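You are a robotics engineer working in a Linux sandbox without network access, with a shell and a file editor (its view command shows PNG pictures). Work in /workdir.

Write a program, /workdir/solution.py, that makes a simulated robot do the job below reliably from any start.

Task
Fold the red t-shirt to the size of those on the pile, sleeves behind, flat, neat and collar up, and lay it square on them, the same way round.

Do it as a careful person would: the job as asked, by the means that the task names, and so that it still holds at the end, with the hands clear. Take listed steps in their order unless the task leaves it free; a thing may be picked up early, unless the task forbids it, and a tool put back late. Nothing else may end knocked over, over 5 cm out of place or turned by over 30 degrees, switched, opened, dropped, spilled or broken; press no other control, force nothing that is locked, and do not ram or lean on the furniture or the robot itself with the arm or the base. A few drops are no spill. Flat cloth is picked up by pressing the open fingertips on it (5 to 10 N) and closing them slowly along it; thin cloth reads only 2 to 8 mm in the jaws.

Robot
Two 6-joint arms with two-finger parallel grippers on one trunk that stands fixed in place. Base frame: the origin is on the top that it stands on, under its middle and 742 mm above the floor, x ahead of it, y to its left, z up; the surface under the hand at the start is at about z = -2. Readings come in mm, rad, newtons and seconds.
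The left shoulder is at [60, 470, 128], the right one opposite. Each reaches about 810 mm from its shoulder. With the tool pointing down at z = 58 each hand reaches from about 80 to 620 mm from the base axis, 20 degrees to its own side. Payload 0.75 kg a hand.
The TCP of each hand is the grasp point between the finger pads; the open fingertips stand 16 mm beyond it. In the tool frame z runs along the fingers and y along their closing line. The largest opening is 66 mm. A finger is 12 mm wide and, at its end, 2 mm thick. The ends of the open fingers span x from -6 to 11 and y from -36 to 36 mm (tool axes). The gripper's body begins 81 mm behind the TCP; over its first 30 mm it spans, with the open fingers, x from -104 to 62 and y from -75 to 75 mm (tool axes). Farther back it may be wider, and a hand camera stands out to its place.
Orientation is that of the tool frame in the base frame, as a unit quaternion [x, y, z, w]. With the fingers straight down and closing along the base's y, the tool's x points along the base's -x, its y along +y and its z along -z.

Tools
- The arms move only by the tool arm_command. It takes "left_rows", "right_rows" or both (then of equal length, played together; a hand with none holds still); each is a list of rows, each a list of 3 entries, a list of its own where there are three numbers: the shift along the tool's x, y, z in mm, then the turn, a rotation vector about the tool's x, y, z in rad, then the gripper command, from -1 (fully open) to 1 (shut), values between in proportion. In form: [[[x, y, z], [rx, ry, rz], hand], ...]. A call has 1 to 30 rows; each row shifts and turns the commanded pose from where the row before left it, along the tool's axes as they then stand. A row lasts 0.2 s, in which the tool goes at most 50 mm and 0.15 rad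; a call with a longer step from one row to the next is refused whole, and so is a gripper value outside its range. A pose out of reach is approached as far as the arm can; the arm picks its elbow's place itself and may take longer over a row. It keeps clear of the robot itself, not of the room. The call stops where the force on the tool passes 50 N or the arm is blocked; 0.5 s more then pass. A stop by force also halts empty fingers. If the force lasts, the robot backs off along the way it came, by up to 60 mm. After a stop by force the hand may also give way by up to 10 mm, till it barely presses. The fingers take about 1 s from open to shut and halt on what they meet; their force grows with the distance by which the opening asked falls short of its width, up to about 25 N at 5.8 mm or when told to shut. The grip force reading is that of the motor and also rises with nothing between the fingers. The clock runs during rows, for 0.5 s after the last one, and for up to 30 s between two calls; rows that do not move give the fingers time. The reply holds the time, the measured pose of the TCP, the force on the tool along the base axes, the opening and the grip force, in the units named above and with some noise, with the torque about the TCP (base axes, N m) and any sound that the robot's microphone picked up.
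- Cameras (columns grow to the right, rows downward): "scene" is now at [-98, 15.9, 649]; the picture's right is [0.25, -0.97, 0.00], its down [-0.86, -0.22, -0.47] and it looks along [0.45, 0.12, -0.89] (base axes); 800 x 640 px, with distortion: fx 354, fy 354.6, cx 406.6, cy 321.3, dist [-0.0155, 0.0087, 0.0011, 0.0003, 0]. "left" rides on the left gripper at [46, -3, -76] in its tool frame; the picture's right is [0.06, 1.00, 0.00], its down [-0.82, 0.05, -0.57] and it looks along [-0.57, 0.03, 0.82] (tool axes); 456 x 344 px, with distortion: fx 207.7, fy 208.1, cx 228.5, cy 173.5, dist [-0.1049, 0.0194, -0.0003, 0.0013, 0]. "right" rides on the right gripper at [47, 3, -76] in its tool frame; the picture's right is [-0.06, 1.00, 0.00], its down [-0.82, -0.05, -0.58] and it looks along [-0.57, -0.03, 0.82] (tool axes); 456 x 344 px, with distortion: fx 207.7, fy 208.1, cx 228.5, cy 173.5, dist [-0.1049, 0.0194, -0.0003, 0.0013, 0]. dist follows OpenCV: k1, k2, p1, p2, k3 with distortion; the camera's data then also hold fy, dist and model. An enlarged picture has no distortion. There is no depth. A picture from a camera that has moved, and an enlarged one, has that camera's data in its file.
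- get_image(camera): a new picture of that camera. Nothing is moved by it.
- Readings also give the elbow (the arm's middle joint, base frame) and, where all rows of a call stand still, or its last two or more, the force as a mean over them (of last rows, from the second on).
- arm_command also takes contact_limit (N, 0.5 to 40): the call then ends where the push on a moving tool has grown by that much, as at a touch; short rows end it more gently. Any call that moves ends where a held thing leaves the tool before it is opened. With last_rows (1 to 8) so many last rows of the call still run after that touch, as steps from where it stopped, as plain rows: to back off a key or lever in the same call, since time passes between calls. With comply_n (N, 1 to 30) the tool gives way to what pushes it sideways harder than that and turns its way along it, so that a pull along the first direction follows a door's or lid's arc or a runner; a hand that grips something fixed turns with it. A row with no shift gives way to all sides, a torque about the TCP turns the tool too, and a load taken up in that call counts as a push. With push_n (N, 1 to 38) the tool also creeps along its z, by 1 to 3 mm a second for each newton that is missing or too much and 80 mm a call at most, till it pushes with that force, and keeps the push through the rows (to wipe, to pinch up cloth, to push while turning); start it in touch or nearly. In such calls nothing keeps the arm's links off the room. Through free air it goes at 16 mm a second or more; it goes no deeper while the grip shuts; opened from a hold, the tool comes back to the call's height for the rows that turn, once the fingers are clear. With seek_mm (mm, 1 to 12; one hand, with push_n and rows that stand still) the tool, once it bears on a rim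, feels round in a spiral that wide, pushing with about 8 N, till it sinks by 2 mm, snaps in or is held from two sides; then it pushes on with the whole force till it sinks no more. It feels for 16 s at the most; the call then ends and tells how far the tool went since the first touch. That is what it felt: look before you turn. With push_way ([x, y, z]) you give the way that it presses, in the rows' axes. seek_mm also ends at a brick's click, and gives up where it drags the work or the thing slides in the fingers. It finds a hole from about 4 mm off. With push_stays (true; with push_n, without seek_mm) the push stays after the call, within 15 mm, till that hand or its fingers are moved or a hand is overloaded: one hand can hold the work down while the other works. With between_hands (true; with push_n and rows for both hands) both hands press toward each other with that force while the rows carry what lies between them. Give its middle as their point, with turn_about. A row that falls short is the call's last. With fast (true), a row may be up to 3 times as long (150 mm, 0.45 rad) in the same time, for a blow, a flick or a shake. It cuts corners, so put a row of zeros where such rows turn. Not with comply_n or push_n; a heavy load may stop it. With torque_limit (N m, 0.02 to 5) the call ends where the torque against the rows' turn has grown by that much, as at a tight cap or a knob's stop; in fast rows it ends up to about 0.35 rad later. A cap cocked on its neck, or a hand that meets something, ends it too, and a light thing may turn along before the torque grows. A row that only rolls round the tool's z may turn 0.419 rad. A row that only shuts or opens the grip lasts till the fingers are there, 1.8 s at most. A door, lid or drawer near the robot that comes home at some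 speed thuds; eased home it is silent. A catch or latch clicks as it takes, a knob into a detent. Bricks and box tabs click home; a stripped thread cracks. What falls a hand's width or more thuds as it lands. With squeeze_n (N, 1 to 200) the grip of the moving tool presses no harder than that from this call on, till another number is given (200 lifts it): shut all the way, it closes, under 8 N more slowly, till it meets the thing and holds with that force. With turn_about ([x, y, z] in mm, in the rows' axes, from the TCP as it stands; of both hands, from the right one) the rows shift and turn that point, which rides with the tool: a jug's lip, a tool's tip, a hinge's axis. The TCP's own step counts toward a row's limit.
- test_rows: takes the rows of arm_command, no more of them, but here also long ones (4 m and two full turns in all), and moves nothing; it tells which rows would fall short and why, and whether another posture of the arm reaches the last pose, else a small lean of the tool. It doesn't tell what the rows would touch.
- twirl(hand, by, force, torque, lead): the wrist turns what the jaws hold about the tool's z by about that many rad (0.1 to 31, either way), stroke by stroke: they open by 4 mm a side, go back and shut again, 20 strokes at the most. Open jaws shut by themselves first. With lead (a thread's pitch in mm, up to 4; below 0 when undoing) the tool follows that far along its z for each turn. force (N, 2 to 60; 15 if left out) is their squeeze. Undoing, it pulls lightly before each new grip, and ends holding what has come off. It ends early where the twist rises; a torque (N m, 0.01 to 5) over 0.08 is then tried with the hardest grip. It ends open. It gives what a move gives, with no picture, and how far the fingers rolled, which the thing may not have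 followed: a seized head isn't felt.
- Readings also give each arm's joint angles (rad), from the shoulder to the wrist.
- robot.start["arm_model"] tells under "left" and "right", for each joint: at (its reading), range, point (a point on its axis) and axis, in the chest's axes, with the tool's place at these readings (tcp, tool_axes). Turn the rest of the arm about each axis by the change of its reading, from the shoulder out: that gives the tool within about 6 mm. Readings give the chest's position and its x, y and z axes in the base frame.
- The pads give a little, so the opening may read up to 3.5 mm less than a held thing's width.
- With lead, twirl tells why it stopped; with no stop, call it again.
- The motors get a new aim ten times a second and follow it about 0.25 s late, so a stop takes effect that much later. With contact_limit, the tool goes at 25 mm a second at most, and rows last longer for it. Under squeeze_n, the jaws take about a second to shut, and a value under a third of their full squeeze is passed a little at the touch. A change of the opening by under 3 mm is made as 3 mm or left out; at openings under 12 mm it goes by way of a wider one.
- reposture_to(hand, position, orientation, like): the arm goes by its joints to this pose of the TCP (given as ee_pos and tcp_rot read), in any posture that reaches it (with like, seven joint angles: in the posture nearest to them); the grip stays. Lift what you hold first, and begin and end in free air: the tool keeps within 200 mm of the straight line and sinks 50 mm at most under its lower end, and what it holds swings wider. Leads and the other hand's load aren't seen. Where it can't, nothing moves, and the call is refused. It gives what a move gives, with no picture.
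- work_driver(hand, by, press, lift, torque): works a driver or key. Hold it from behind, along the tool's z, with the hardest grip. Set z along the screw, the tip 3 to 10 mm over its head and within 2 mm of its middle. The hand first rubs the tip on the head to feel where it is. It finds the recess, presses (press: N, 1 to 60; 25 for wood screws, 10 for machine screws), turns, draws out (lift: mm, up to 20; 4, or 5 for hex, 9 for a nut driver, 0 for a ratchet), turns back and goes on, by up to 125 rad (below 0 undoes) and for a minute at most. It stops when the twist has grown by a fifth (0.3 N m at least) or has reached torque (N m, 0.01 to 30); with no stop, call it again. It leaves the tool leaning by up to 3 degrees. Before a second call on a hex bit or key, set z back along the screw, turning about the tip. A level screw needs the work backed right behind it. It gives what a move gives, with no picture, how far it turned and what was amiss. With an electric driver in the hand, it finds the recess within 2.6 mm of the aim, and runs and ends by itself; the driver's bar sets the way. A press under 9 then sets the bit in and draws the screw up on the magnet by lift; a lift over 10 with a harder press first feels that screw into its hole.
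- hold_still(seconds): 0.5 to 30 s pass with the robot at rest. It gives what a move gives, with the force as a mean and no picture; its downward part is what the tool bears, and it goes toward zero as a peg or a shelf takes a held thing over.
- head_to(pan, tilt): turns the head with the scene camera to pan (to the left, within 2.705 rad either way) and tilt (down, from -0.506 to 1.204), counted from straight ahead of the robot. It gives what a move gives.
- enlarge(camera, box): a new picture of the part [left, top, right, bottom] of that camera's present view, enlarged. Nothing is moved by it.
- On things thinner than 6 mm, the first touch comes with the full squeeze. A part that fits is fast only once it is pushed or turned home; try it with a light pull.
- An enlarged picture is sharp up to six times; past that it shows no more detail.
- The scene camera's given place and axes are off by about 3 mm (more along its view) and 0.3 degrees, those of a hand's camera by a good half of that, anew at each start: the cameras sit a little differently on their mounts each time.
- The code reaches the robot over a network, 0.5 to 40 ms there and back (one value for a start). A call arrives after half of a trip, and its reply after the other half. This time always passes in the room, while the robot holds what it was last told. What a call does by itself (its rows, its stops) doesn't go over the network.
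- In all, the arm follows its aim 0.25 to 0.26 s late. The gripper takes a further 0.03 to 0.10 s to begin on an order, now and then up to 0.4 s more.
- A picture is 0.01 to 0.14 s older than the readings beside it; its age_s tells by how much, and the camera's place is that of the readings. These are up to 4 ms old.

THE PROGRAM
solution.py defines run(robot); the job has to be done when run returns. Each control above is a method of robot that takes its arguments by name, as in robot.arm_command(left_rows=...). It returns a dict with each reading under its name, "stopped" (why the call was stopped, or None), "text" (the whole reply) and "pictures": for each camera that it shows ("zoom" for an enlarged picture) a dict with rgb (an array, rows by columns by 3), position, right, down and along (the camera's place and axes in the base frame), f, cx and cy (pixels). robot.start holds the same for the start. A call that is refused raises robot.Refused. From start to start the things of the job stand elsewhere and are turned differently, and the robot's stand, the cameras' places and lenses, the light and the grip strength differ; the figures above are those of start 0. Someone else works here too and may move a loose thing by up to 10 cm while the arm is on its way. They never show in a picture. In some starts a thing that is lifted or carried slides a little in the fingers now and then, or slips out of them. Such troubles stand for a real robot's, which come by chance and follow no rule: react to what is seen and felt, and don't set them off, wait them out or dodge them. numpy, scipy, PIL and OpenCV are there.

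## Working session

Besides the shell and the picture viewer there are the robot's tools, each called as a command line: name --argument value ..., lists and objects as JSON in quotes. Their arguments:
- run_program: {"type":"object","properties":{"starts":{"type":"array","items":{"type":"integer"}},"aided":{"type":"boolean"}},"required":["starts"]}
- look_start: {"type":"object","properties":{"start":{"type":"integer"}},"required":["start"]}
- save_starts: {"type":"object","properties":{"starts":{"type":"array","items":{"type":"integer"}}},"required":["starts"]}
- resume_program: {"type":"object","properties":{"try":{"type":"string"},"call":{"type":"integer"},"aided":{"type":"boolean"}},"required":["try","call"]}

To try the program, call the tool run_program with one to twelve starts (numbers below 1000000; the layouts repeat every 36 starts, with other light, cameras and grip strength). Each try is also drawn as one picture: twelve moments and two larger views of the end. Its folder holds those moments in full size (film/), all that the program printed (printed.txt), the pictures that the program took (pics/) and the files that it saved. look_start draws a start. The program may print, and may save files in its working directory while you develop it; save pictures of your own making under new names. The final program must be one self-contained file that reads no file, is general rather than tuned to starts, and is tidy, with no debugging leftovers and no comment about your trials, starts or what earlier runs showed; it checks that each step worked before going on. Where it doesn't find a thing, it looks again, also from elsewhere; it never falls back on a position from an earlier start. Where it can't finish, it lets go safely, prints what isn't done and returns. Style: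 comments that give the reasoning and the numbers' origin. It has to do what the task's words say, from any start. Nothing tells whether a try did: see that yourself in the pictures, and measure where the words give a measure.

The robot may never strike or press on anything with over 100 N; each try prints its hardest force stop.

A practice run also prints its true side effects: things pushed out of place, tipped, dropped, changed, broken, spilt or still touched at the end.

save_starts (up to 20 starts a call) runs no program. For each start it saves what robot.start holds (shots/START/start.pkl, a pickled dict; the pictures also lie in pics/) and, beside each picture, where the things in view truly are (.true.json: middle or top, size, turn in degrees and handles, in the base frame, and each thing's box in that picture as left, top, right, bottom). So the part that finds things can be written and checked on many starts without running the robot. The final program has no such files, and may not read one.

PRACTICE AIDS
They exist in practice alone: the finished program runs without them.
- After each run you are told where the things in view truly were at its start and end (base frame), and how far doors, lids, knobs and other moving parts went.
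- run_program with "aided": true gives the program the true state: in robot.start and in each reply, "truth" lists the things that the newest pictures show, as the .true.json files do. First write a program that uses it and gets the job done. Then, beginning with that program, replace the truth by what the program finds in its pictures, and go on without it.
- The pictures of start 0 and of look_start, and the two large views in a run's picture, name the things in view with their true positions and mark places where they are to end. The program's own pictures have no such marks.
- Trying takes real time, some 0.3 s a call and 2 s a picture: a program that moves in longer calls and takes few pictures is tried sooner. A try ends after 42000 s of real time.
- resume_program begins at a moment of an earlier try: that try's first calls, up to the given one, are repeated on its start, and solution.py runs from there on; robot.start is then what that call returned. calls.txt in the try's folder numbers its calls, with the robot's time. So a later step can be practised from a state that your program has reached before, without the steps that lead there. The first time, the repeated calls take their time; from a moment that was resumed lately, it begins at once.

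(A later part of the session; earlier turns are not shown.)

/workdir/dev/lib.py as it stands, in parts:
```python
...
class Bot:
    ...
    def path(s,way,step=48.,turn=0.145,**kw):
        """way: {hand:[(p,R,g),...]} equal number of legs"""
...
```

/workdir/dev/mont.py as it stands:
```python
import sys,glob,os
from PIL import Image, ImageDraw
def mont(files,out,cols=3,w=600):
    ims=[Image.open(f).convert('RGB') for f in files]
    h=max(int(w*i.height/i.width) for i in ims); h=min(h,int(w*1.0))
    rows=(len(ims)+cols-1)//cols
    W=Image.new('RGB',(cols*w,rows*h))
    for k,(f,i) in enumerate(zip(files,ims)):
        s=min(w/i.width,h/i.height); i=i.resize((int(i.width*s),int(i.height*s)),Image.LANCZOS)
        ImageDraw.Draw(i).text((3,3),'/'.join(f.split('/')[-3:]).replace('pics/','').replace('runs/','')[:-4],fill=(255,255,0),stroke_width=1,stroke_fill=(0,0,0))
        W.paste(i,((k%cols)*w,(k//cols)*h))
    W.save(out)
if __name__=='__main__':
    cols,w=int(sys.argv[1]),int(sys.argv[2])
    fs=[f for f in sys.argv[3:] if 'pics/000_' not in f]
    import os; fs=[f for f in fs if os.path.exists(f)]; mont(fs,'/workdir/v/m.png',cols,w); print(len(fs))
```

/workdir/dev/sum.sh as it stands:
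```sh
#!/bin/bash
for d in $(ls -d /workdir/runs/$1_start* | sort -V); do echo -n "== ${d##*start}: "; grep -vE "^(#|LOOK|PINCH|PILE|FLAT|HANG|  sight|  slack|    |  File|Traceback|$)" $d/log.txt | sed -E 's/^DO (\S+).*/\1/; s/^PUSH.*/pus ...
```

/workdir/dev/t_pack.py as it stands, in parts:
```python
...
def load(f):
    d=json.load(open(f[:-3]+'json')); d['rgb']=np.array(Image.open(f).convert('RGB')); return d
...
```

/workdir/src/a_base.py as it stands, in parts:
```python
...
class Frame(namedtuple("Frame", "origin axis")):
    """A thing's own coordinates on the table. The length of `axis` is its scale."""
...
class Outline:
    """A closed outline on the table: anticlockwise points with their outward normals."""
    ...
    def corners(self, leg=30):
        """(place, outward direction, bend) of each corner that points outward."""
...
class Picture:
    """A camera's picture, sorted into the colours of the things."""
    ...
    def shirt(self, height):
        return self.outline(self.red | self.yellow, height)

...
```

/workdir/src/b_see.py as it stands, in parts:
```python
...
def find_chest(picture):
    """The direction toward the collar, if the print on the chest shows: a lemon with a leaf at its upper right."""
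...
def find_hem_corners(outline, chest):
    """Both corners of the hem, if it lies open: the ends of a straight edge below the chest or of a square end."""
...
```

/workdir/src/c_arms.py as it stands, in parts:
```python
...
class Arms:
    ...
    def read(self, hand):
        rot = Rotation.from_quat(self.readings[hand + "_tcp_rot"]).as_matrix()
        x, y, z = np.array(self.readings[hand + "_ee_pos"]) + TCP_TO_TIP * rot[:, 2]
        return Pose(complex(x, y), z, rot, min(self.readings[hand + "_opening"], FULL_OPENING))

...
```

```bash
cd /workdir && bash dev/sum.sh 036 60; bash dev/sum.sh 035 40; for s in 4 5 9 11; do ls runs/036_start$s/t0[1-8].png | tr '\n' ' '; echo; done; grep -h "^LOOK\|^DO\|^PINCH\|^FLAT" runs/036_start4/log.txt | cut -c1-200 | head -30
```

```text
== 1: push push corners hem halve H5 [P2] [P3] [P4] [P0] [P0] A1! its length is wrong. take_off corners halve TimeoutError 
== 2: push push push push push push corners drag corners corners hem halve H1 [P3] [P4] [P1] [P0] [P0] [P0] [P0] A1! something sticks out. take_off TimeoutError 
== 4: push corners hem turn_round hem turn_round Trying again: the right hand does not reach far enough. hem Trying again: the fingers did not get hold of the cloth. corners Trying again: the fingers did not get hold of the cloth. corners corners TimeoutError 
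== 5: push push corners hem Trying again: the fingers did not get hold of the cloth. hem Trying again: the fingers did not get hold of the cloth. hem turn_round corners Trying again: left hand out of reach, approached as far as t While letting go: left hand out of reach, approached as far  A1! left hand out of reach, approached as far as the arm can take_off corners corners TimeoutError 
== 7: push push corners corners corners hem halve H4 [P4] [P1] [P2] [P0] [P0] [P0] [P0] A1! something sticks out. take_off TimeoutError 
== 9: push push corners hem turn_round hem Trying again: the fingers did not get hold of the cloth. hem Trying again: the fingers did not get hold of the cloth. corners Trying again: left hand out of reach, approached as far as t While letting go: left hand out of reach, approached as far  A1! left hand out of reach, approached as far as the arm can take_off TimeoutError 
== 10: push push corners corners hem halve H-1 [P3] [P4] [P1] [P0] [P0] [P0] [P0] A1! its length is wrong. take_off TimeoutError 
== 11: push push corners hem turn_round corners corners hem corners hem halve H-3 [P4] [P1] [P2] [P0] [P0] [P0] [rel] [free] return_pile push push [free] The red t-shirt lies folded on the pile. 
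== 12: push push corners hem Trying again: the fingers did not get hold of the cloth. hem corners hem turn_round Trying again: the right hand does not reach far enough. hem Trying again: the cloth slipped out of the fingers. corners corners TimeoutError 
== 14: push push corners hem turn_round corners Trying again: left hand out of reach, approached as far as t While letting go: left hand out of reach, approached as far  A1! left hand out of reach, approached as far as the arm can take_off corners hem corners hem halve H-1 [P3] [P4] [P1] [P0] [P0] [P0] [P0] [rel] [free] return_pile push [free] The red t-shirt lies folded on the pile. 
== 15: push push corners hem Trying again: the fingers did not get hold of the cloth. hem corners corners corners corners hem halve TimeoutError 
== 31: corners hem turn_round hem Trying again: the cloth slipped out of the fingers. hem turn_round Trying again: the right hand does not reach far enough. hem turn_round Trying again: the right hand does not reach far enough. corners TimeoutError 
== 0: push FETCH True FETCH True LAY hang hem-neck -95 -57 neck 372 z 65. LAY A2 hem-neck -93 -59 neck 352 z -1.0  LAY A3 hem-neck -61 -38 neck 301 z 1.0 4 LAY A4 hem-neck -36 -31 neck 209 z 8.0 4 LAY B hem-neck -26 -9 neck 204 z 3.0 0.0 LAY C hem-neck -53 -35 neck 185 z 1.0 0. LAY D hem-neck -14 -13 neck 189 z 0.0 0. LAY E hem-neck -17 -9 neck 190 z 0.0 0.0 LAY A hem-neck -18 -18 neck 188 z 0.0 0. H-6   glance ['(-277,361)383 o2.2', '(-104,3   glance ['(-111,112)390 o2.2', '(68,114   glance ['(-104,-95)170 o2.2', '(65,-98   glance ['(-107,-32)83 o2.2', '(65,-37)   glance ['(-107,48)64 o2.2', '(65,42)69   glance ['(-110,83)58 o2.2', '(64,80)57 TOP (282,-251) -26 237x192 [('green', [2 END ['(70,22)42', '(71,24)39', '(31,-19) push TOP (299,-186) 10 237x188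 [] 
== 1: push push <run_path>.Failed: right hand out of rea 
== 3: push FETCH True FETCH True LAY hang hem-neck -61 -47 neck 352 z 59. LAY A2 hem-neck -58 -25 neck 326 z 6.0 - LAY A3 hem-neck -41 -14 neck 279 z 7.0 - LAY A4 hem-neck -30 -10 neck 186 z 6.0 - LAY B hem-neck 0 33 neck 175 z 4.0 -1.0  LAY C hem-neck -37 -49 neck 172 z -2.0 - LAY D hem-neck -43 -38 neck 180 z -2.0 - LAY E hem-neck -40 -34 neck 178 z -2.0 - LAY A hem-neck -35 -27 neck 174 z -2.0 - <run_path>.Failed: the hem did not come  
== 6: push push FETCH True Starting over: the shirt no longer lies  Starting over: the shirt no longer lies  Starting over: the fingers did not get h FETCH True LAY hang hem-neck -63 -68 neck 359 z 58. LAY A2 hem-neck -57 -33 neck 321 z 1.0 - LAY A3 hem-neck -22 -9 neck 275 z 0.0 4. LAY A4 hem-neck 7 -6 neck 186 z -2.0 6.0 LAY B hem-neck 18 5 neck 180 z -1.0 5.0  LAY C hem-neck -13 -20 neck 191 z -2.0 1 LAY D hem-neck 1 -1 neck 187 z -1.0 3.0  LAY E hem-neck -6 -10 neck 193 z 0.0 1.0 LAY A hem-neck -4 -5 neck 188 z -1.0 0.0 H10   glance ['(-258,351)383 o3.4', '(-81,32   glance ['(-103,111)389 o3.4', '(79,113   glance ['(-101,-97)167 o3.4', '(78,-97   glance ['(-102,-32)92 o3.4', '(77,-36)   glance ['(-104,46)51 o3.4', '(79,42)69   glance ['(-104,82)57 o3.4', '(78,77)57 TOP (239,-238) -36 237x191 [('green', [2 END ['(82,33)44', '(45,3)41', '(-89,34)3 push TOP (155,-233) 1 216x192 [] push TOP (147,-234) 3 215x192 [] push TOP (144,-234) 4 215x192 [] push TOP (141,-235) 4 214x192 [] push TOP (141,-235) 4 214x192 [] push TOP (141,-235) 4 214x192 [] <run_path>.Failed: the pile is not back  
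== 8: push push FETCH True FETCH True LAY hang hem-neck -92 -83 neck 357 z 63. LAY A2 hem-neck -89 -69 neck 328 z -4.0  LAY A3 hem-neck -70 -28 neck 268 z -4.0  LAY A4 hem-neck -8 -11 neck 183 z -4.0 - LAY B hem-neck -16 -1 neck 187 z -3.0 -2 LAY C hem-neck -20 -8 neck 182 z 9.0 -3. LAY D hem-neck -17 -7 neck 192 z 0.0 0.0 LAY E hem-neck -25 -12 neck 194 z 9.0 -1 LAY A hem-neck -18 -13 neck 190 z -1.0 - H0   glance ['(-257,354)384 o3.2', '(-88,32   glance ['(-105,115)390 o3.2', '(66,116   glance ['(-103,-93)168 o3.2', '(65,-97   glance ['(-104,-32)91 o3.2', '(65,-37)   glance ['(-104,47)53 o3.2', '(66,43)65   glance ['(-105,82)55 o3.2', '(66,78)55 TOP (269,-243) -31 224x174 [('green', [2 END ['(80,43)43', '(67,16)37', '(-9,60)3 push TOP (315,-274) -18 223x175 [('green', [3 push TOP (291,-400) 14 219x183 [('green', [29 
== 13: push push FETCH True FETCH True LAY hang hem-neck -67 -87 neck 376 z 76. LAY A2 hem-neck -67 -59 neck 342 z 0.0 3 LAY A3 hem-neck -56 -44 neck 304 z 7.0 9 LAY A4 hem-neck -43 -36 neck 215 z 3.0 1 LAY B hem-neck -10 -9 neck 202 z 2.0 10. LAY C hem-neck -31 -31 neck 210 z 1.0 10 LAY D hem-neck -22 -23 neck 211 z 2.0 7. LAY E hem-neck -38 -32 neck 220 z 2.0 0. LAY A hem-neck -30 -23 neck 214 z 2.0 0. H-12   glance ['(-261,337)385 o3.2', '(-74,30   glance ['(-112,114)389 o3.4', '(81,113   glance ['(-109,-91)170 o3.4', '(79,-98   glance ['(-111,-31)93 o3.2', '(79,-36)   glance ['(-112,50)55 o3.2', '(79,45)67   glance ['(-112,84)57 o3.2', '(79,80)58 TOP (233,-222) -34 253x184 [('green', [2 END ['(-111,25)22', '(-41,25)43', '(-41, push TOP (314,-274) -22 260x185 [('green', [3 push TOP (285,-332) -24 263x184 [('green', [3 
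== 16: push push FETCH True FETCH True LAY hang hem-neck -46 -66 neck 354 z 52. LAY A2 hem-neck -34 -35 neck 318 z -8.0  LAY A3 hem-neck 0 -15 neck 282 z -8.0 1. LAY A4 hem-neck 6 -16 neck 195 z -8.0 2. LAY B hem-neck 25 2 neck 180 z -8.0 2.0  LAY C hem-neck 4 -17 neck 195 z -8.0 2.0 LAY D hem-neck 8 -13 neck 192 z -8.0 2.0 LAY E hem-neck -6 -21 neck 204 z -8.0 1. LAY A hem-neck -3 -17 neck 199 z -8.0 1. H15 <run_path>.Failed: the cloth slipped out 
== 18: push FETCH True Starting over: stopped in row 3 (left ha FETCH True LAY hang hem-neck -22 -51 neck 346 z 43. LAY A2 hem-neck 6 -16 neck 307 z -5.0 1. LAY A3 hem-neck 18 15 neck 274 z -5.0 -5 LAY A4 hem-neck 26 15 neck 187 z -5.0 -5 LAY B hem-neck 54 39 neck 163 z -5.0 -5. LAY C hem-neck 32 -0 neck 185 z -5.0 2.0 LAY D hem-neck 38 20 neck 175 z -5.0 -5. LAY E hem-neck 15 -4 neck 191 z -5.0 -5. LAY A hem-neck 34 17 neck 176 z -5.0 -5. H48 <run_path>.Failed: the hem did not come  
== 20: FETCH False push push FETCH True LAY hang hem-neck -61 -102 neck 365 z 55 LAY A2 hem-neck -23 -41 neck 305 z -4.0  LAY A3 hem-neck -6 -18 neck 264 z -3.0 - LAY A4 hem-neck 17 -4 neck 180 z 0.0 5.0 LAY B hem-neck 21 0 neck 177 z 1.0 6.0 3 LAY C hem-neck 16 -3 neck 180 z -1.0 6.0 LAY D hem-neck 26 7 neck 170 z -2.0 6.0  LAY E hem-neck 8 -16 neck 192 z -1.0 6.0 LAY A hem-neck 12 -10 neck 186 z -2.0 6. H21   glance ['(-214,348)384 o3.3', '(-37,28   glance ['(-103,111)390 o3.3', '(90,113   glance ['(-99,-97)171 o3.3', '(89,-97)   glance ['(-100,-30)76 o3.3', '(88,-35)   glance ['(-97,46)63 o3.2', '(87,45)66    glance ['(-100,81)57 o3.2', '(88,79)54 TOP (244,-233) -31 232x186 [('blue ', [2 END ['(81,37)36', '(65,1)36', '(-71,50)3 push TOP (348,-282) -28 232x186 [('blue ', [3 push TOP (311,-384) -43 241x181 [('green', [3 
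== 22: push push push FETCH True FETCH True LAY hang hem-neck -46 -66 neck 359 z 59. LAY A2 hem-neck -45 -49 neck 328 z -6.0  LAY A3 hem-neck -44 -41 neck 290 z -6.0  LAY A4 hem-neck -34 -30 neck 201 z -5.0  LAY B hem-neck -15 -13 neck 198 z -5.0 - LAY C hem-neck -28 -23 neck 200 z -6.0 - LAY D hem-neck -26 -18 neck 199 z -6.0 - LAY E hem-neck -26 -23 neck 202 z -6.0 - LAY A hem-neck -26 -18 neck 199 z -6.0 - H-6   glance ['(-217,378)382 o3.5', '(-58,31   glance ['(-110,110)382 o3.5', '(62,114   glance ['(-107,-96)163 o3.5', '(61,-95   glance ['(-108,-29)68 o3.5', '(61,-36)   glance ['(-109,49)65 o3.5', '(62,42)63   glance ['(-109,83)53 o3.5', '(62,80)50 TOP (277,-212) -17 228x173 [('green', [2 END ['(53,40)36', '(-15,18)46', '(19,15) push TOP (327,-223) 1 228x174 [('green', [338 push TOP (248,-230) 23 225x178 [('green', [26 
== 24: push FETCH True FETCH True LAY hang hem-neck -64 -89 neck 356 z 53. LAY A2 hem-neck -56 -63 neck 328 z 4.0 1 LAY A3 hem-neck -53 -36 neck 274 z 4.0 0 LAY A4 hem-neck -36 -33 neck 185 z 2.0 0 LAY B hem-neck 9 -32 neck 181 z 2.0 0.0  LAY C hem-neck 2 -15 neck 180 z 6.0 0.0  LAY D hem-neck -11 -14 neck 185 z 8.0 0. LAY E hem-neck -17 -22 neck 191 z 4.0 0. LAY A hem-neck 9 -13 neck 182 z 4.0 0.0  HNone <run_path>.Failed: the hem did not come  
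== 31: FETCH False Starting over: the fingers did not get h <run_path>.Failed: the shirt would not l 
runs/036_start4/t01.png runs/036_start4/t02.png runs/036_start4/t03.png runs/036_start4/t04.png runs/036_start4/t05.png runs/036_start4/t06.png runs/036_start4/t07.png runs/036_start4/t08.png 
runs/036_start5/t01.png runs/036_start5/t02.png runs/036_start5/t03.png runs/036_start5/t04.png runs/036_start5/t05.png runs/036_start5/t06.png runs/036_start5/t07.png runs/036_start5/t08.png 
runs/036_start9/t01.png runs/036_start9/t02.png runs/036_start9/t03.png runs/036_start9/t04.png runs/036_start9/t05.png runs/036_start9/t06.png runs/036_start9/t07.png runs/036_start9/t08.png 
runs/036_start11/t01.png runs/036_start11/t02.png runs/036_start11/t03.png runs/036_start11/t04.png runs/036_start11/t05.png runs/036_start11/t06.png runs/036_start11/t07.png runs/036_start11/t08.png 
LOOK t01 call 7 area 39 {'centre': [405, 105, 18], 'top_z': 65, 'own_corners': [[409, 123, -7], [357, 82, -6], [324, 55, -2], [468, 181, -7]], 'lies_open': 0.24, 'neck': [291, 88, -6]}
LOOK t02 call 18 area 39 {'centre': [405, 105, 18], 'top_z': 65, 'own_corners': [[409, 123, -7], [357, 82, -6], [324, 55, -2], [468, 181, -7]], 'lies_open': 0.24, 'neck': [291, 88, -6]}
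DO lay_by_corners call 19 [56]
PINCH left (494,214) out 59 facing -31 lean 0.00
PINCH right (282,54) out -147 facing 123 lean 0.00
LOOK t03 call 43 area 116 {'centre': [384, 79, -2], 'top_z': 26, 'own_corners': [[290, 221, -6], [135, 69, -6], [328, -35, 13], [490, 220, -5]], 'lies_open': 0.74, 'neck': [506, -27, 4]}
DO lay_by_hem call 44 [601]
PINCH left (560,236) out 26 facing -64 lean 0.50
PINCH right (549,-52) out -20 facing 70 lean 0.40
LOOK t04 call 80 area 120 {'centre': [287, 94, -2], 'top_z': 19, 'own_corners': [[430, 306, 3], [539, 33, 3], [261, -38, -7], [211, 247, -7]], 'lies_open': 0.8, 'neck': [134, 11, -6]}
FLAT False 1.00 len 431 free 229 None ['(18,-147)3', '(8,147)3', '(294,119)-7', '(244,-166)-7', '(397,30)-6']
DO turn_round call 81 [1350]
PINCH left (448,308) out 63 facing -27 lean 0.00
PINCH right (548,42) out -4 facing 72 lean 0.75
LOOK t05 call 101 area 64 {'centre': [315, 32, 6], 'top_z': 48, 'own_corners': [[190, -74, 20], [480, -39, 1], [460, -11, -7], [161, 143, -2]], 'lies_open': 0.43, 'neck': [282, 94, -6]}
DO lay_by_hem call 102 [1642]
PINCH left (482,-29) out -35 facing -98 lean 0.60
PINCH right (199,-93) out -119 facing 151 lean 0.00
LOOK t06 call 122 area 135 {'centre': [330, 92, -3], 'top_z': 22, 'own_corners': [[110, -21, 5], [127, 271, -2], [429, 262, -7], [387, -63, -7]], 'lies_open': 0.88, 'neck': [522, 62, -4]}
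FLAT False 1.00 len 432 free 235 None ['(9,-145)5', '(-3,148)-2', '(299,169)-7', '(289,-160)-7', '(411,-21)-4']
DO turn_round call 123 [1950]
PINCH left (138,275) out 126 facing -144 lean 0.00
PINCH right (110,-18) out -141 facing 129 lean 0.00
LOOK t07 call 142 area 85 {'centre': [355, 51, 2], 'top_z': 28, 'own_corners': [[580, -37, 28], [392, 186, 9], [157, 178, 4], [327, -89, -7]], 'lies_open': 0.56, 'neck': [303, 74, -6]}
DO lay_by_hem call 143 [2254]
PINCH left (430,218) out 79 facing -11 lean 0.00
PINCH right (612,-27) out -16 facing 33 lean 0.85
LOOK t08 call 178 area 84 {'centre': [355, 52, 2], 'top_z': 23, 'own_corners': [[592, -21, 11], [385, 176, 7], [157, 178, 4], [327, -89, -7]], 'lies_open': 0.57, 'neck': [303, 74, -6]}
DO lay_by_corners call 179 [2856]
PINCH left (163,169) out -177 facing -87 lean 0.00
```

```bash
cd /workdir && F=""; for s in 4 5 9 11 14 31 1 12; do n=$(grep -B3 -m1 "^DO lay_by_corners" runs/036_start$s/log.txt | grep -o "LOOK t.." | tail -1 | cut -c7-); [ -z "$n" ] && n=$(awk '/^LOOK/{n=$2} /^DO lay_by_corners/{print substr(n,2); exit}' runs/036_start$s/log.txt); n=$((10#$n)); for k in 0 1 2; do F="$F runs/036_start$s/t$(printf %02d $((n+k))).png"; done; done; python3 dev/mont.py 6 330 $F
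```

```text
24
```

View /workdir/v/m.png

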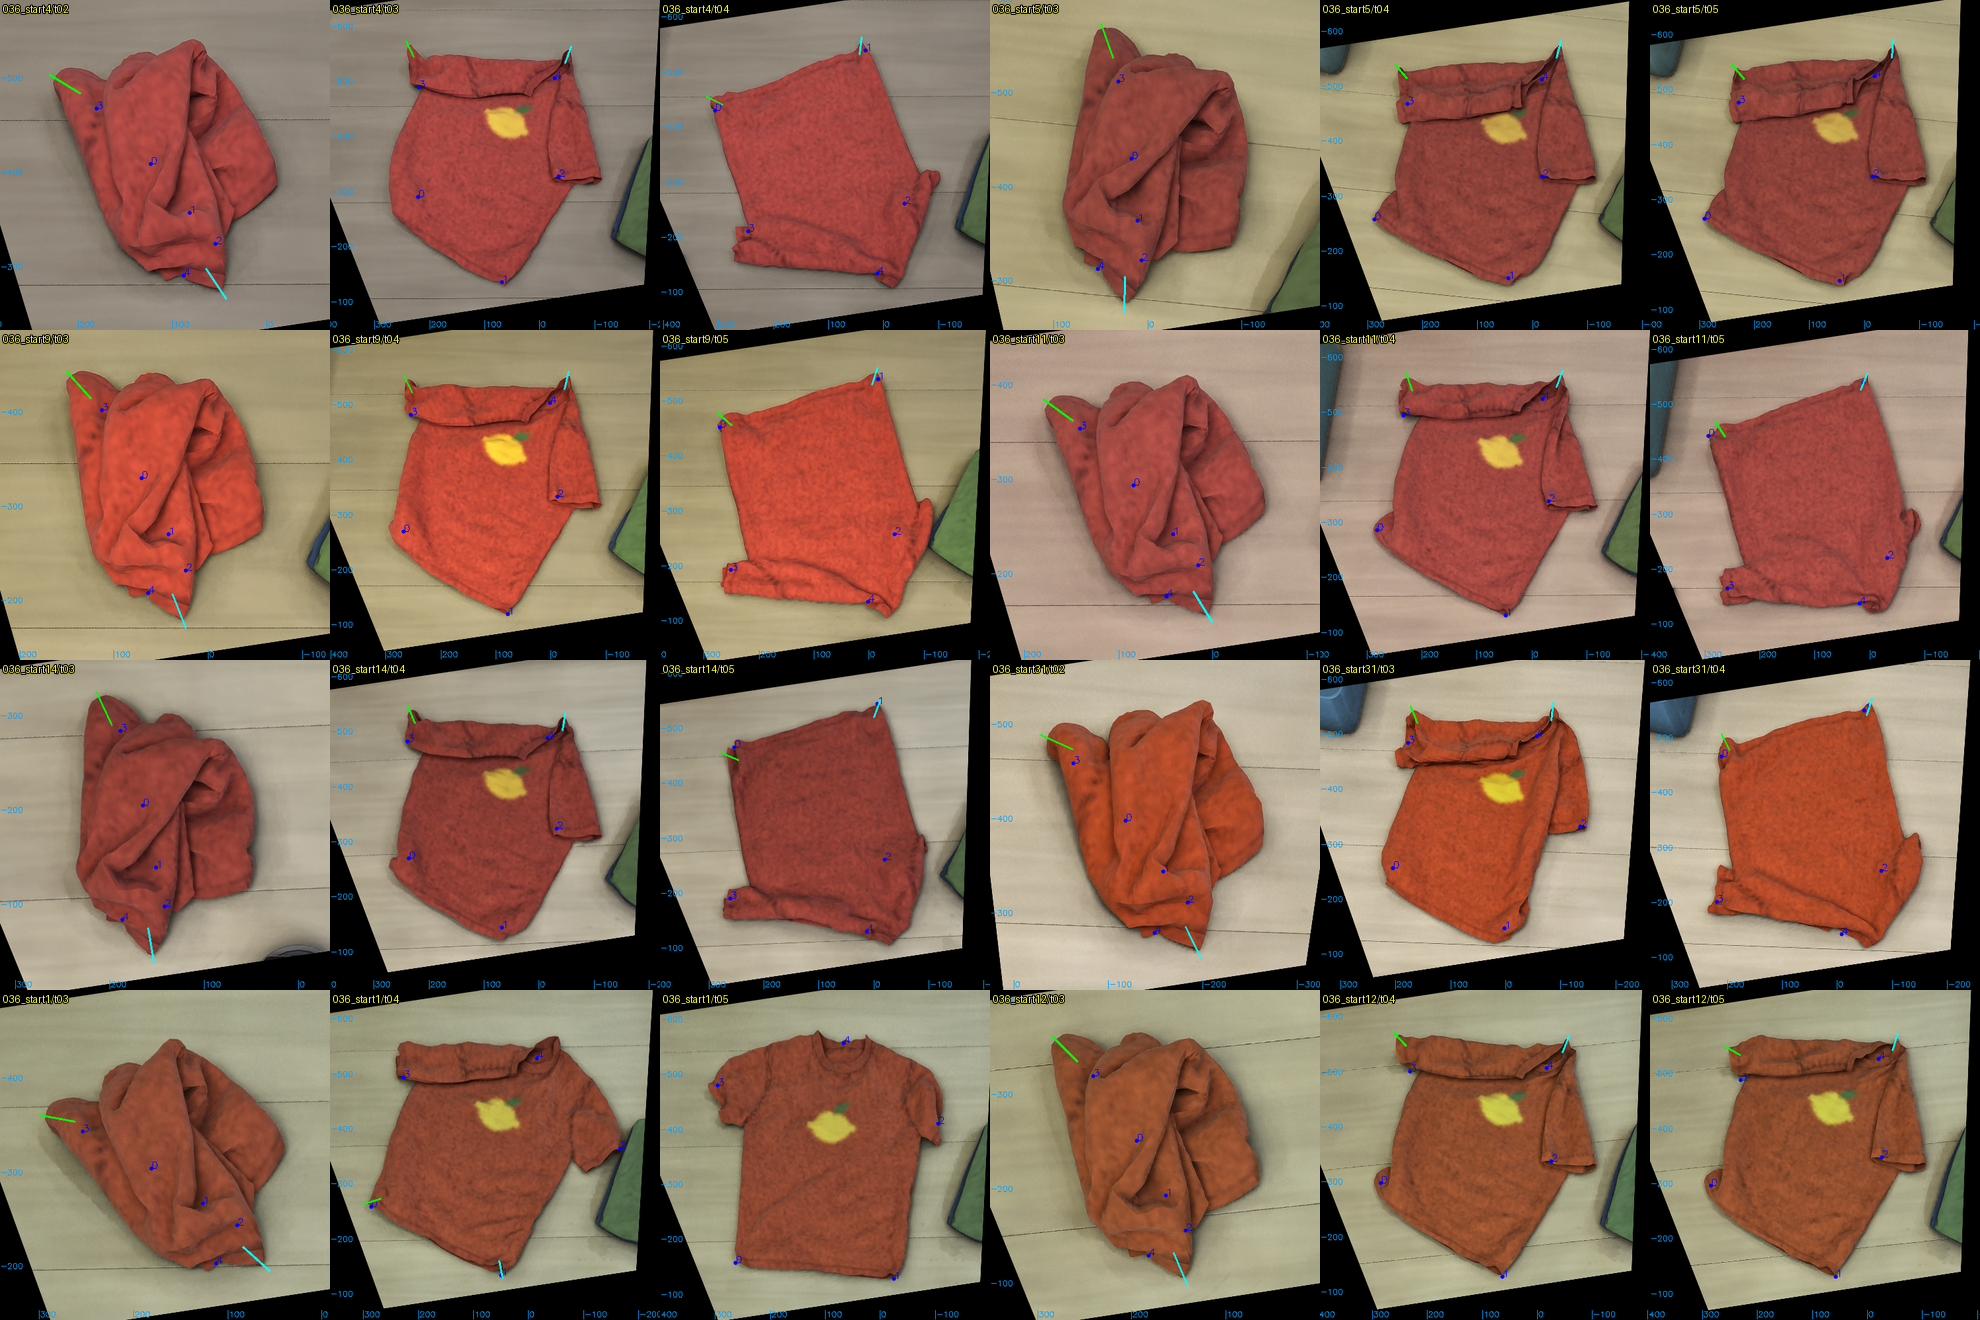

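```bash
cd /workdir && ls dev; cat dev/t_half.py | head -30; ls runs/*/t??.pkl | wc -l; ls runs/*/t??.pkl | cut -d/ -f2 | cut -d_ -f1 | sort | uniq -c; grep -n "def find_hem_corners" -A22 runs/034_start0/solution.py; nproc
```

```text
__pycache__
ed.py
hv.py
last.sh
late.py
lay.pkl
lg.sh
lib.py
mk.sh
mock.py
mockall.sh
mont.py
place.py
stat_pinch.py
sum.sh
t_col.py
t_half.py
t_heap.py
t_lay.py
t_map.py
t_pack.py
t_pile.py
t_place.py
t_plan.py
t_prof.py
t_push.py
t_state.py
t_wall.py
import re,sys,glob,numpy as np
for d in sorted(glob.glob(f'runs/{sys.argv[1]}_start*'),key=lambda s:int(s.split('start')[1])):
    L=open(d+'/log.txt').read().split('\n')
    for i,l in enumerate(L):
        if not l.startswith('HALF'): continue
        j=max(k for k in range(i) if L[k].startswith('FLAT True'))
        P=lambda l:np.array([complex(float(a),float(b)) for a,b in re.findall(r'\((-?\d+),(-?\d+)\)',l)])
        f,h=P(L[j]),P(l)
        s=[x.split()[1][0]+x.split()[3] for x in L[j:i] if x.startswith('  sight')]
        print(d.split('start')[1].rjust(3),f'flat lemon {f[0].real:.0f} hem {f[1].real:.0f} {f[2].real:.0f} neck {f[5].real:.0f} | fold {h[0].real:.0f} lemon {h[1].real:.0f} hem {h[2].real:.0f} {h[3].real:.0f} neck {h[6].real:.0f} | neck shift {h[0].real+h[6].real-f[5].real:.0f} hemloss {-f[1].real-h[0].real-h[2].real:.0f} {-f[2].real-h[0].real-h[3].real:.0f} total {f[5].real-(f[1]+f[2]).real/2-h[6].real-(h[2]+h[3]).real/2:.0f}',*s)
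667
      6 013
    134 027
     57 028
     60 030
      1 031
      1 032
     20 033
     96 034
    114 035
    178 036
288:def find_hem_corners(outline, chest):
289-    """Both corners of the hem, if it lies open: the ends of a straight edge below the chest or of a square end."""
290-    hem = find_square_end(outline, 130) or chest and chest.along(CHEST - HEM.real)
291-    if hem is None:
292-        return None
293-    corners = [corner for corner in outline.corners() if corner[2] > 0.9]
294-    expected = hem.at(1j * HEM.imag * np.array([1, -1]))
295-    found = [min(corners, key=lambda corner: abs(corner[0] - place)) for place in expected if corners]
296-    places = np.array([corner[0] for corner in found])
297-    if (found and np.abs(places - expected).max() < 90 and 250 < abs(places[0] - places[1]) < 340
298-            and outline.distance(resample(places, 10)).max() < 30):
299-        return found
300-    return None
301-
302-
303-def find_flat(outline, chest):
304-    """If the shirt lies flat, face up and collar away from the robot: the frame of the line on which to lift it
305-    for halving. The print tells where that is, even if the hem or the collar is curled."""
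306-    hem = chest and find_square_end(outline, 190)
307-    if hem is None or hem.ahead.real < 0.7 or hem.own(outline.points).real.max() < 370:
308-        return None
309-    waist = hem.own(chest.origin).real - 40
310-    if abs(hem.own(chest.origin) - (HEM.real - CHEST)) > 45 or free_length(outline, hem) < waist + 10:
2
```

```bash
cd /workdir && F=""; for s in 2 7 10 15; do n=$(awk '/^LOOK/{n=$2} /^DO lay_by_corners/{print substr(n,2); exit}' runs/036_start$s/log.txt); m=$(awk '/^LOOK/{n=$2} /^DO halve/{print substr(n,2); exit}' runs/036_start$s/log.txt); for k in $(seq $((10#$n)) $((10#$m))); do F="$F runs/036_start$s/t$(printf %02d $k).png"; done; done; python3 dev/mont.py 6 330 $F
```

```text
23
```

View /workdir/v/m.png

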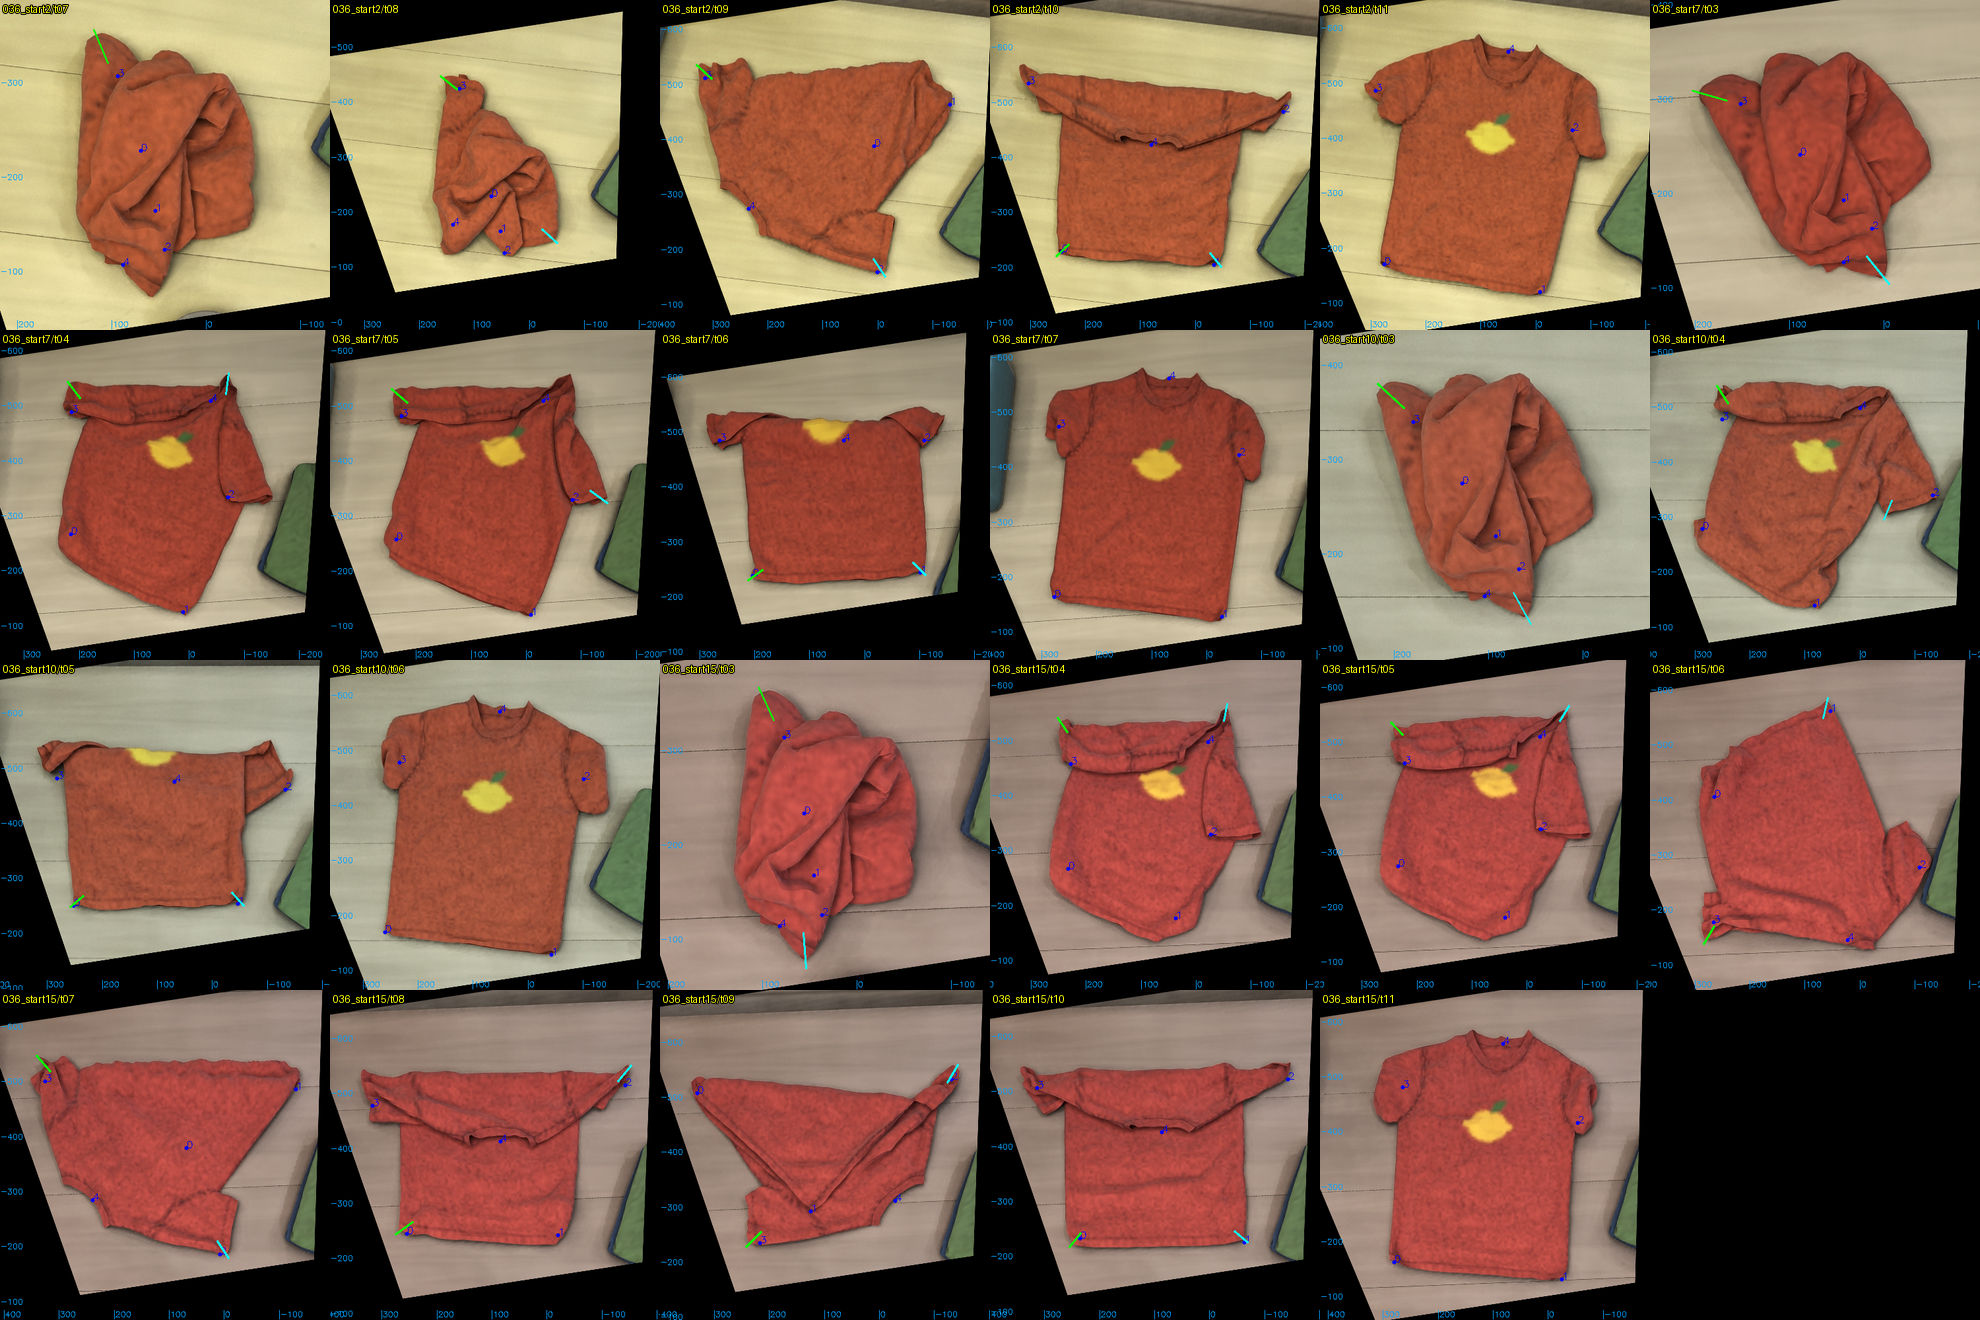

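```bash
cd /workdir && for s in 5 9 14; do echo == $s; grep -m1 -B9 "^Trying again: left hand out" runs/036_start$s/log.txt | cut -c1-330; done
```

```text
== 5
#182 [2794 241.6] pinch/touch_down n6 | r [531   5   1] F[4 4 1] o37.6 stopped in row 3 (right hand): touch 
#183 [2806 242.6] _/pinch n1 | l [158 147   0] F[ 1  0 12] o37.3 | r [531   4   1] F[7 7 7] o37.4  
  sight left h35 (-6,8) floor -2
  sight right h36 (-11,-8) floor -8
#186 [2830 244.3] pinch/correct n5 | r [525   3   1] F[-2 -2  4] o37.6  
  sight right h37 (-12,-10) floor -7
#188 [2873 247.0] pinch/shut n2 | l [158 145   1] F[ 1 -2  9] o3.1 | r [521   8   1] F[-3 -1  6] o2.5  
#189 [2892 248.4] hang/lift n4 | l [166 145 121] F[ 0  0 -4] o2.9 | r [510  11 112] F[ 2  2 -2] o2.5  
#190 [2923 251.3] lift/go n18 | l [188 210 275] F[ 0  0 -3] o2.5 | r [431 -74 282] F[ 2  2 -2] o2.3  ['left hand out of reach, : row 11 (row 11: joint 6 at its end (1 is at the shoulder); short by 11.0 mm and 0.087 rad)']
Trying again: left hand out of reach, approached as far as the arm can: row 11 (row 11: joint 6 at its end (1 is at the shoulder); short by 11.
== 9
  sight left h34 (5,2) floor -7
  sight right h35 (-8,2) floor -7
#179 [3220 237.4] pinch/correct n5 | l [156 151  -4] F[-1  0  7] o38.9  
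  sight left h36 (4,4) floor -7
#181 [3271 240.1] pinch/shut n2 | l [158 151  -4] F[ 1 -1  8] o3.4 | r [495  50   3] F[1 2 6] o2.3  
#182 [3296 241.5] hang/lift n4 | l [166 153 124] F[ 0 -1 -4] o3.2 | r [484  52 120] F[-2 -2 -2] o2.3  
#183 [3338 244.7] lift/go n22 | l [186 225 273] F[ 2 -1 -3] o3.2 | r [421 -18 274] F[ 2  2 -2] o2.3  ['left hand out of reach, : row 13 (row 13: joint 6 at its end (1 is at the shoulder); short by 8.0 mm and 0.087 rad)']
  slack 0 span 338
#185 [3377 247.3] lay/go n23 | l [104 127 142] F[ 3 -6  0] o3.2 | r [ 444 -112  128] F[-6 -6 -1] o2.3  ['left hand out of reach, : row 10 (row 10: joint 6 at its end (1 is at the shoulder); short by 21.0 mm and 0.0 rad)']
Trying again: left hand out of reach, approached as far as the arm can: row 10 (row 10: joint 6 at its end (1 is at the shoulder); short by 21.
== 14
#104 [1626 140.8] _/pinch n1 | l [156 146  -5] F[ 0 -2 11] o37.5 | r [488  13   0] F[9 6 7] o38.3  
  sight left h18 (5,-3) floor -8
  sight right h19 (3,5) floor -8
#107 [1658 142.4] pinch/correct n5 | r [489  16   1] F[2 1 4] o38.6  
  sight right h20 (4,-10) floor -7
#109 [1690 144.2] pinch/correct n6 | r [487   7   1] F[2 2 5] o38.6  
#110 [1745 146.9] pinch/shut n2 | l [157 145  -5] F[ 0 -2  6] o2.7 | r [484   9   0] F[-2 -2  8] o3.8  
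#111 [1769 148.3] hang/lift n4 | l [167 146 123] F[ 0  0 -3] o2.7 | r [471  11 112] F[ 1  0 -3] o3.5  
#112 [1816 151.4] lift/go n20 | l [188 206 265] F[ 0 -2 -2] o2.7 | r [411 -48 275] F[ 1  1 -1] o3.5  ['left hand out of reach, : row 12 (row 12: joint 6 at its end (1 is at the shoulder); short by 15.0 mm and 0.14 rad)']
Trying again: left hand out of reach, approached as far as the arm can: row 12 (row 12: joint 6 at its end (1 is at the shoulder); short by 15.
```

```bash
cd /workdir && cat > dev/t_hem.py <<'E'
import sys,glob,pickle,os,numpy as np
src=''.join(open(f).read() for f in sorted(glob.glob('src/[a-y]_*.py'))); exec(src)
CACHE='/tmp/hemcache.pkl'
C=pickle.load(open(CACHE,'rb')) if os.path.exists(CACHE) else {}
for f in sorted(glob.glob('runs/0[2-9]*/t??.pkl')):
    if f in C: continue
    d=pickle.load(open(f,'rb')); raw,t=d[:2]; C[f]=None
    if not t or 'own_corners' not in t: continue
    p=Picture(raw); o=p.shirt(3)
    if o is None or o.area<55000 or t['centre'][2]>25: continue
    ch=find_chest(p); C[f]=(o.points,ch and tuple(ch),t,int(p.yellow.sum()))
pickle.dump(C,open(CACHE,'wb'))
n=0;bad=[];miss=[];good=0
for f,v in C.items():
    if not v: continue
    pts,ch,t,y=v; o=Outline(pts,3); ch=ch and Frame(*ch); n+=1
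    T=np.array([complex(*c[:2]) for c in t['own_corners'][:2]])
    r=find_hem_corners(o,ch)
    cs=np.array([c[0] for c in o.corners()])
    opn=abs(T[0]-T[1])>270 and all(np.abs(cs-q).min()<25 for q in T)
    if r:
        P=np.array([c[0] for c in r]); e=min(np.abs(P-T).max(),np.abs(P[::-1]-T).max())
        if e>32: bad.append((f,round(e),bool(ch)))
        else: good+=1
    elif opn and o.area>95000: miss.append(f)
print(n,'good',good,'bad',len(bad),'miss',len(miss))
print('BAD',' '.join(f'{f[5:-4]}:{e}{"c"*c}' for f,e,c in bad)); print('MISS',' '.join(f[5:-4] for f in miss))
open('/tmp/bad.txt','w').write(' '.join(f[:-3]+'png' for f,_,_ in bad)); open('/tmp/miss.txt','w').write(' '.join(f[:-3]+'png' for f in miss))
E
time python3 dev/t_hem.py
```

```text
384 good 144 bad 45 miss 24
BAD 027_start0/t02:449c 027_start0/t03:447c 027_start2/t02:443c 027_start24/t02:385c 027_start8/t04:32 027_start8/t05:62 027_start8/t06:68 027_start9/t02:415c 027_start9/t03:415c 028_start0/t02:442c 028_start18/t02:408c 028_start24/t02:424c 028_start7/t02:420c 028_start9/t02:426c 030_start24/t02:379c 030_start31/t02:401c 030_start4/t02:425c 030_start6/t02:440c 034_start6/t04:446c 035_start18/t03:401c 035_start24/t03:406c 035_start31/t04:424c 035_start31/t05:424 035_start31/t06:431 035_start6/t04:444c 035_start6/t05:444c 035_start6/t06:444c 036_start11/t04:447c 036_start11/t09:55c 036_start12/t04:443c 036_start12/t05:444c 036_start12/t09:84c 036_start14/t04:396c 036_start15/t04:391c 036_start15/t05:392c 036_start31/t03:410c 036_start31/t05:44 036_start31/t08:59c 036_start4/t03:438c 036_start4/t07:55 036_start5/t04:432 036_start5/t05:438 036_start5/t06:431 036_start5/t07:34 036_start9/t04:444c
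MISS 027_start0/t04 027_start24/t05 027_start9/t05 030_start5/t02 034_start17/t06 034_start17/t07 034_start24/t05 034_start24/t06 035_start0/t04 035_start20/t06 035_start20/t07 035_start20/t08 035_start20/t09 035_start3/t04 035_start6/t08 035_start6/t09 035_start8/t05 035_start8/t06 036_start11/t05 036_start11/t11 036_start11/t12 036_start14/t05 036_start15/t08 036_start7/t05
real	0m38.500s
user	0m37.535s
sys	0m0.853s
```

```bash
cd /workdir && python3 dev/mont.py 6 320 $(cat /tmp/miss.txt)
```

```text
24
```

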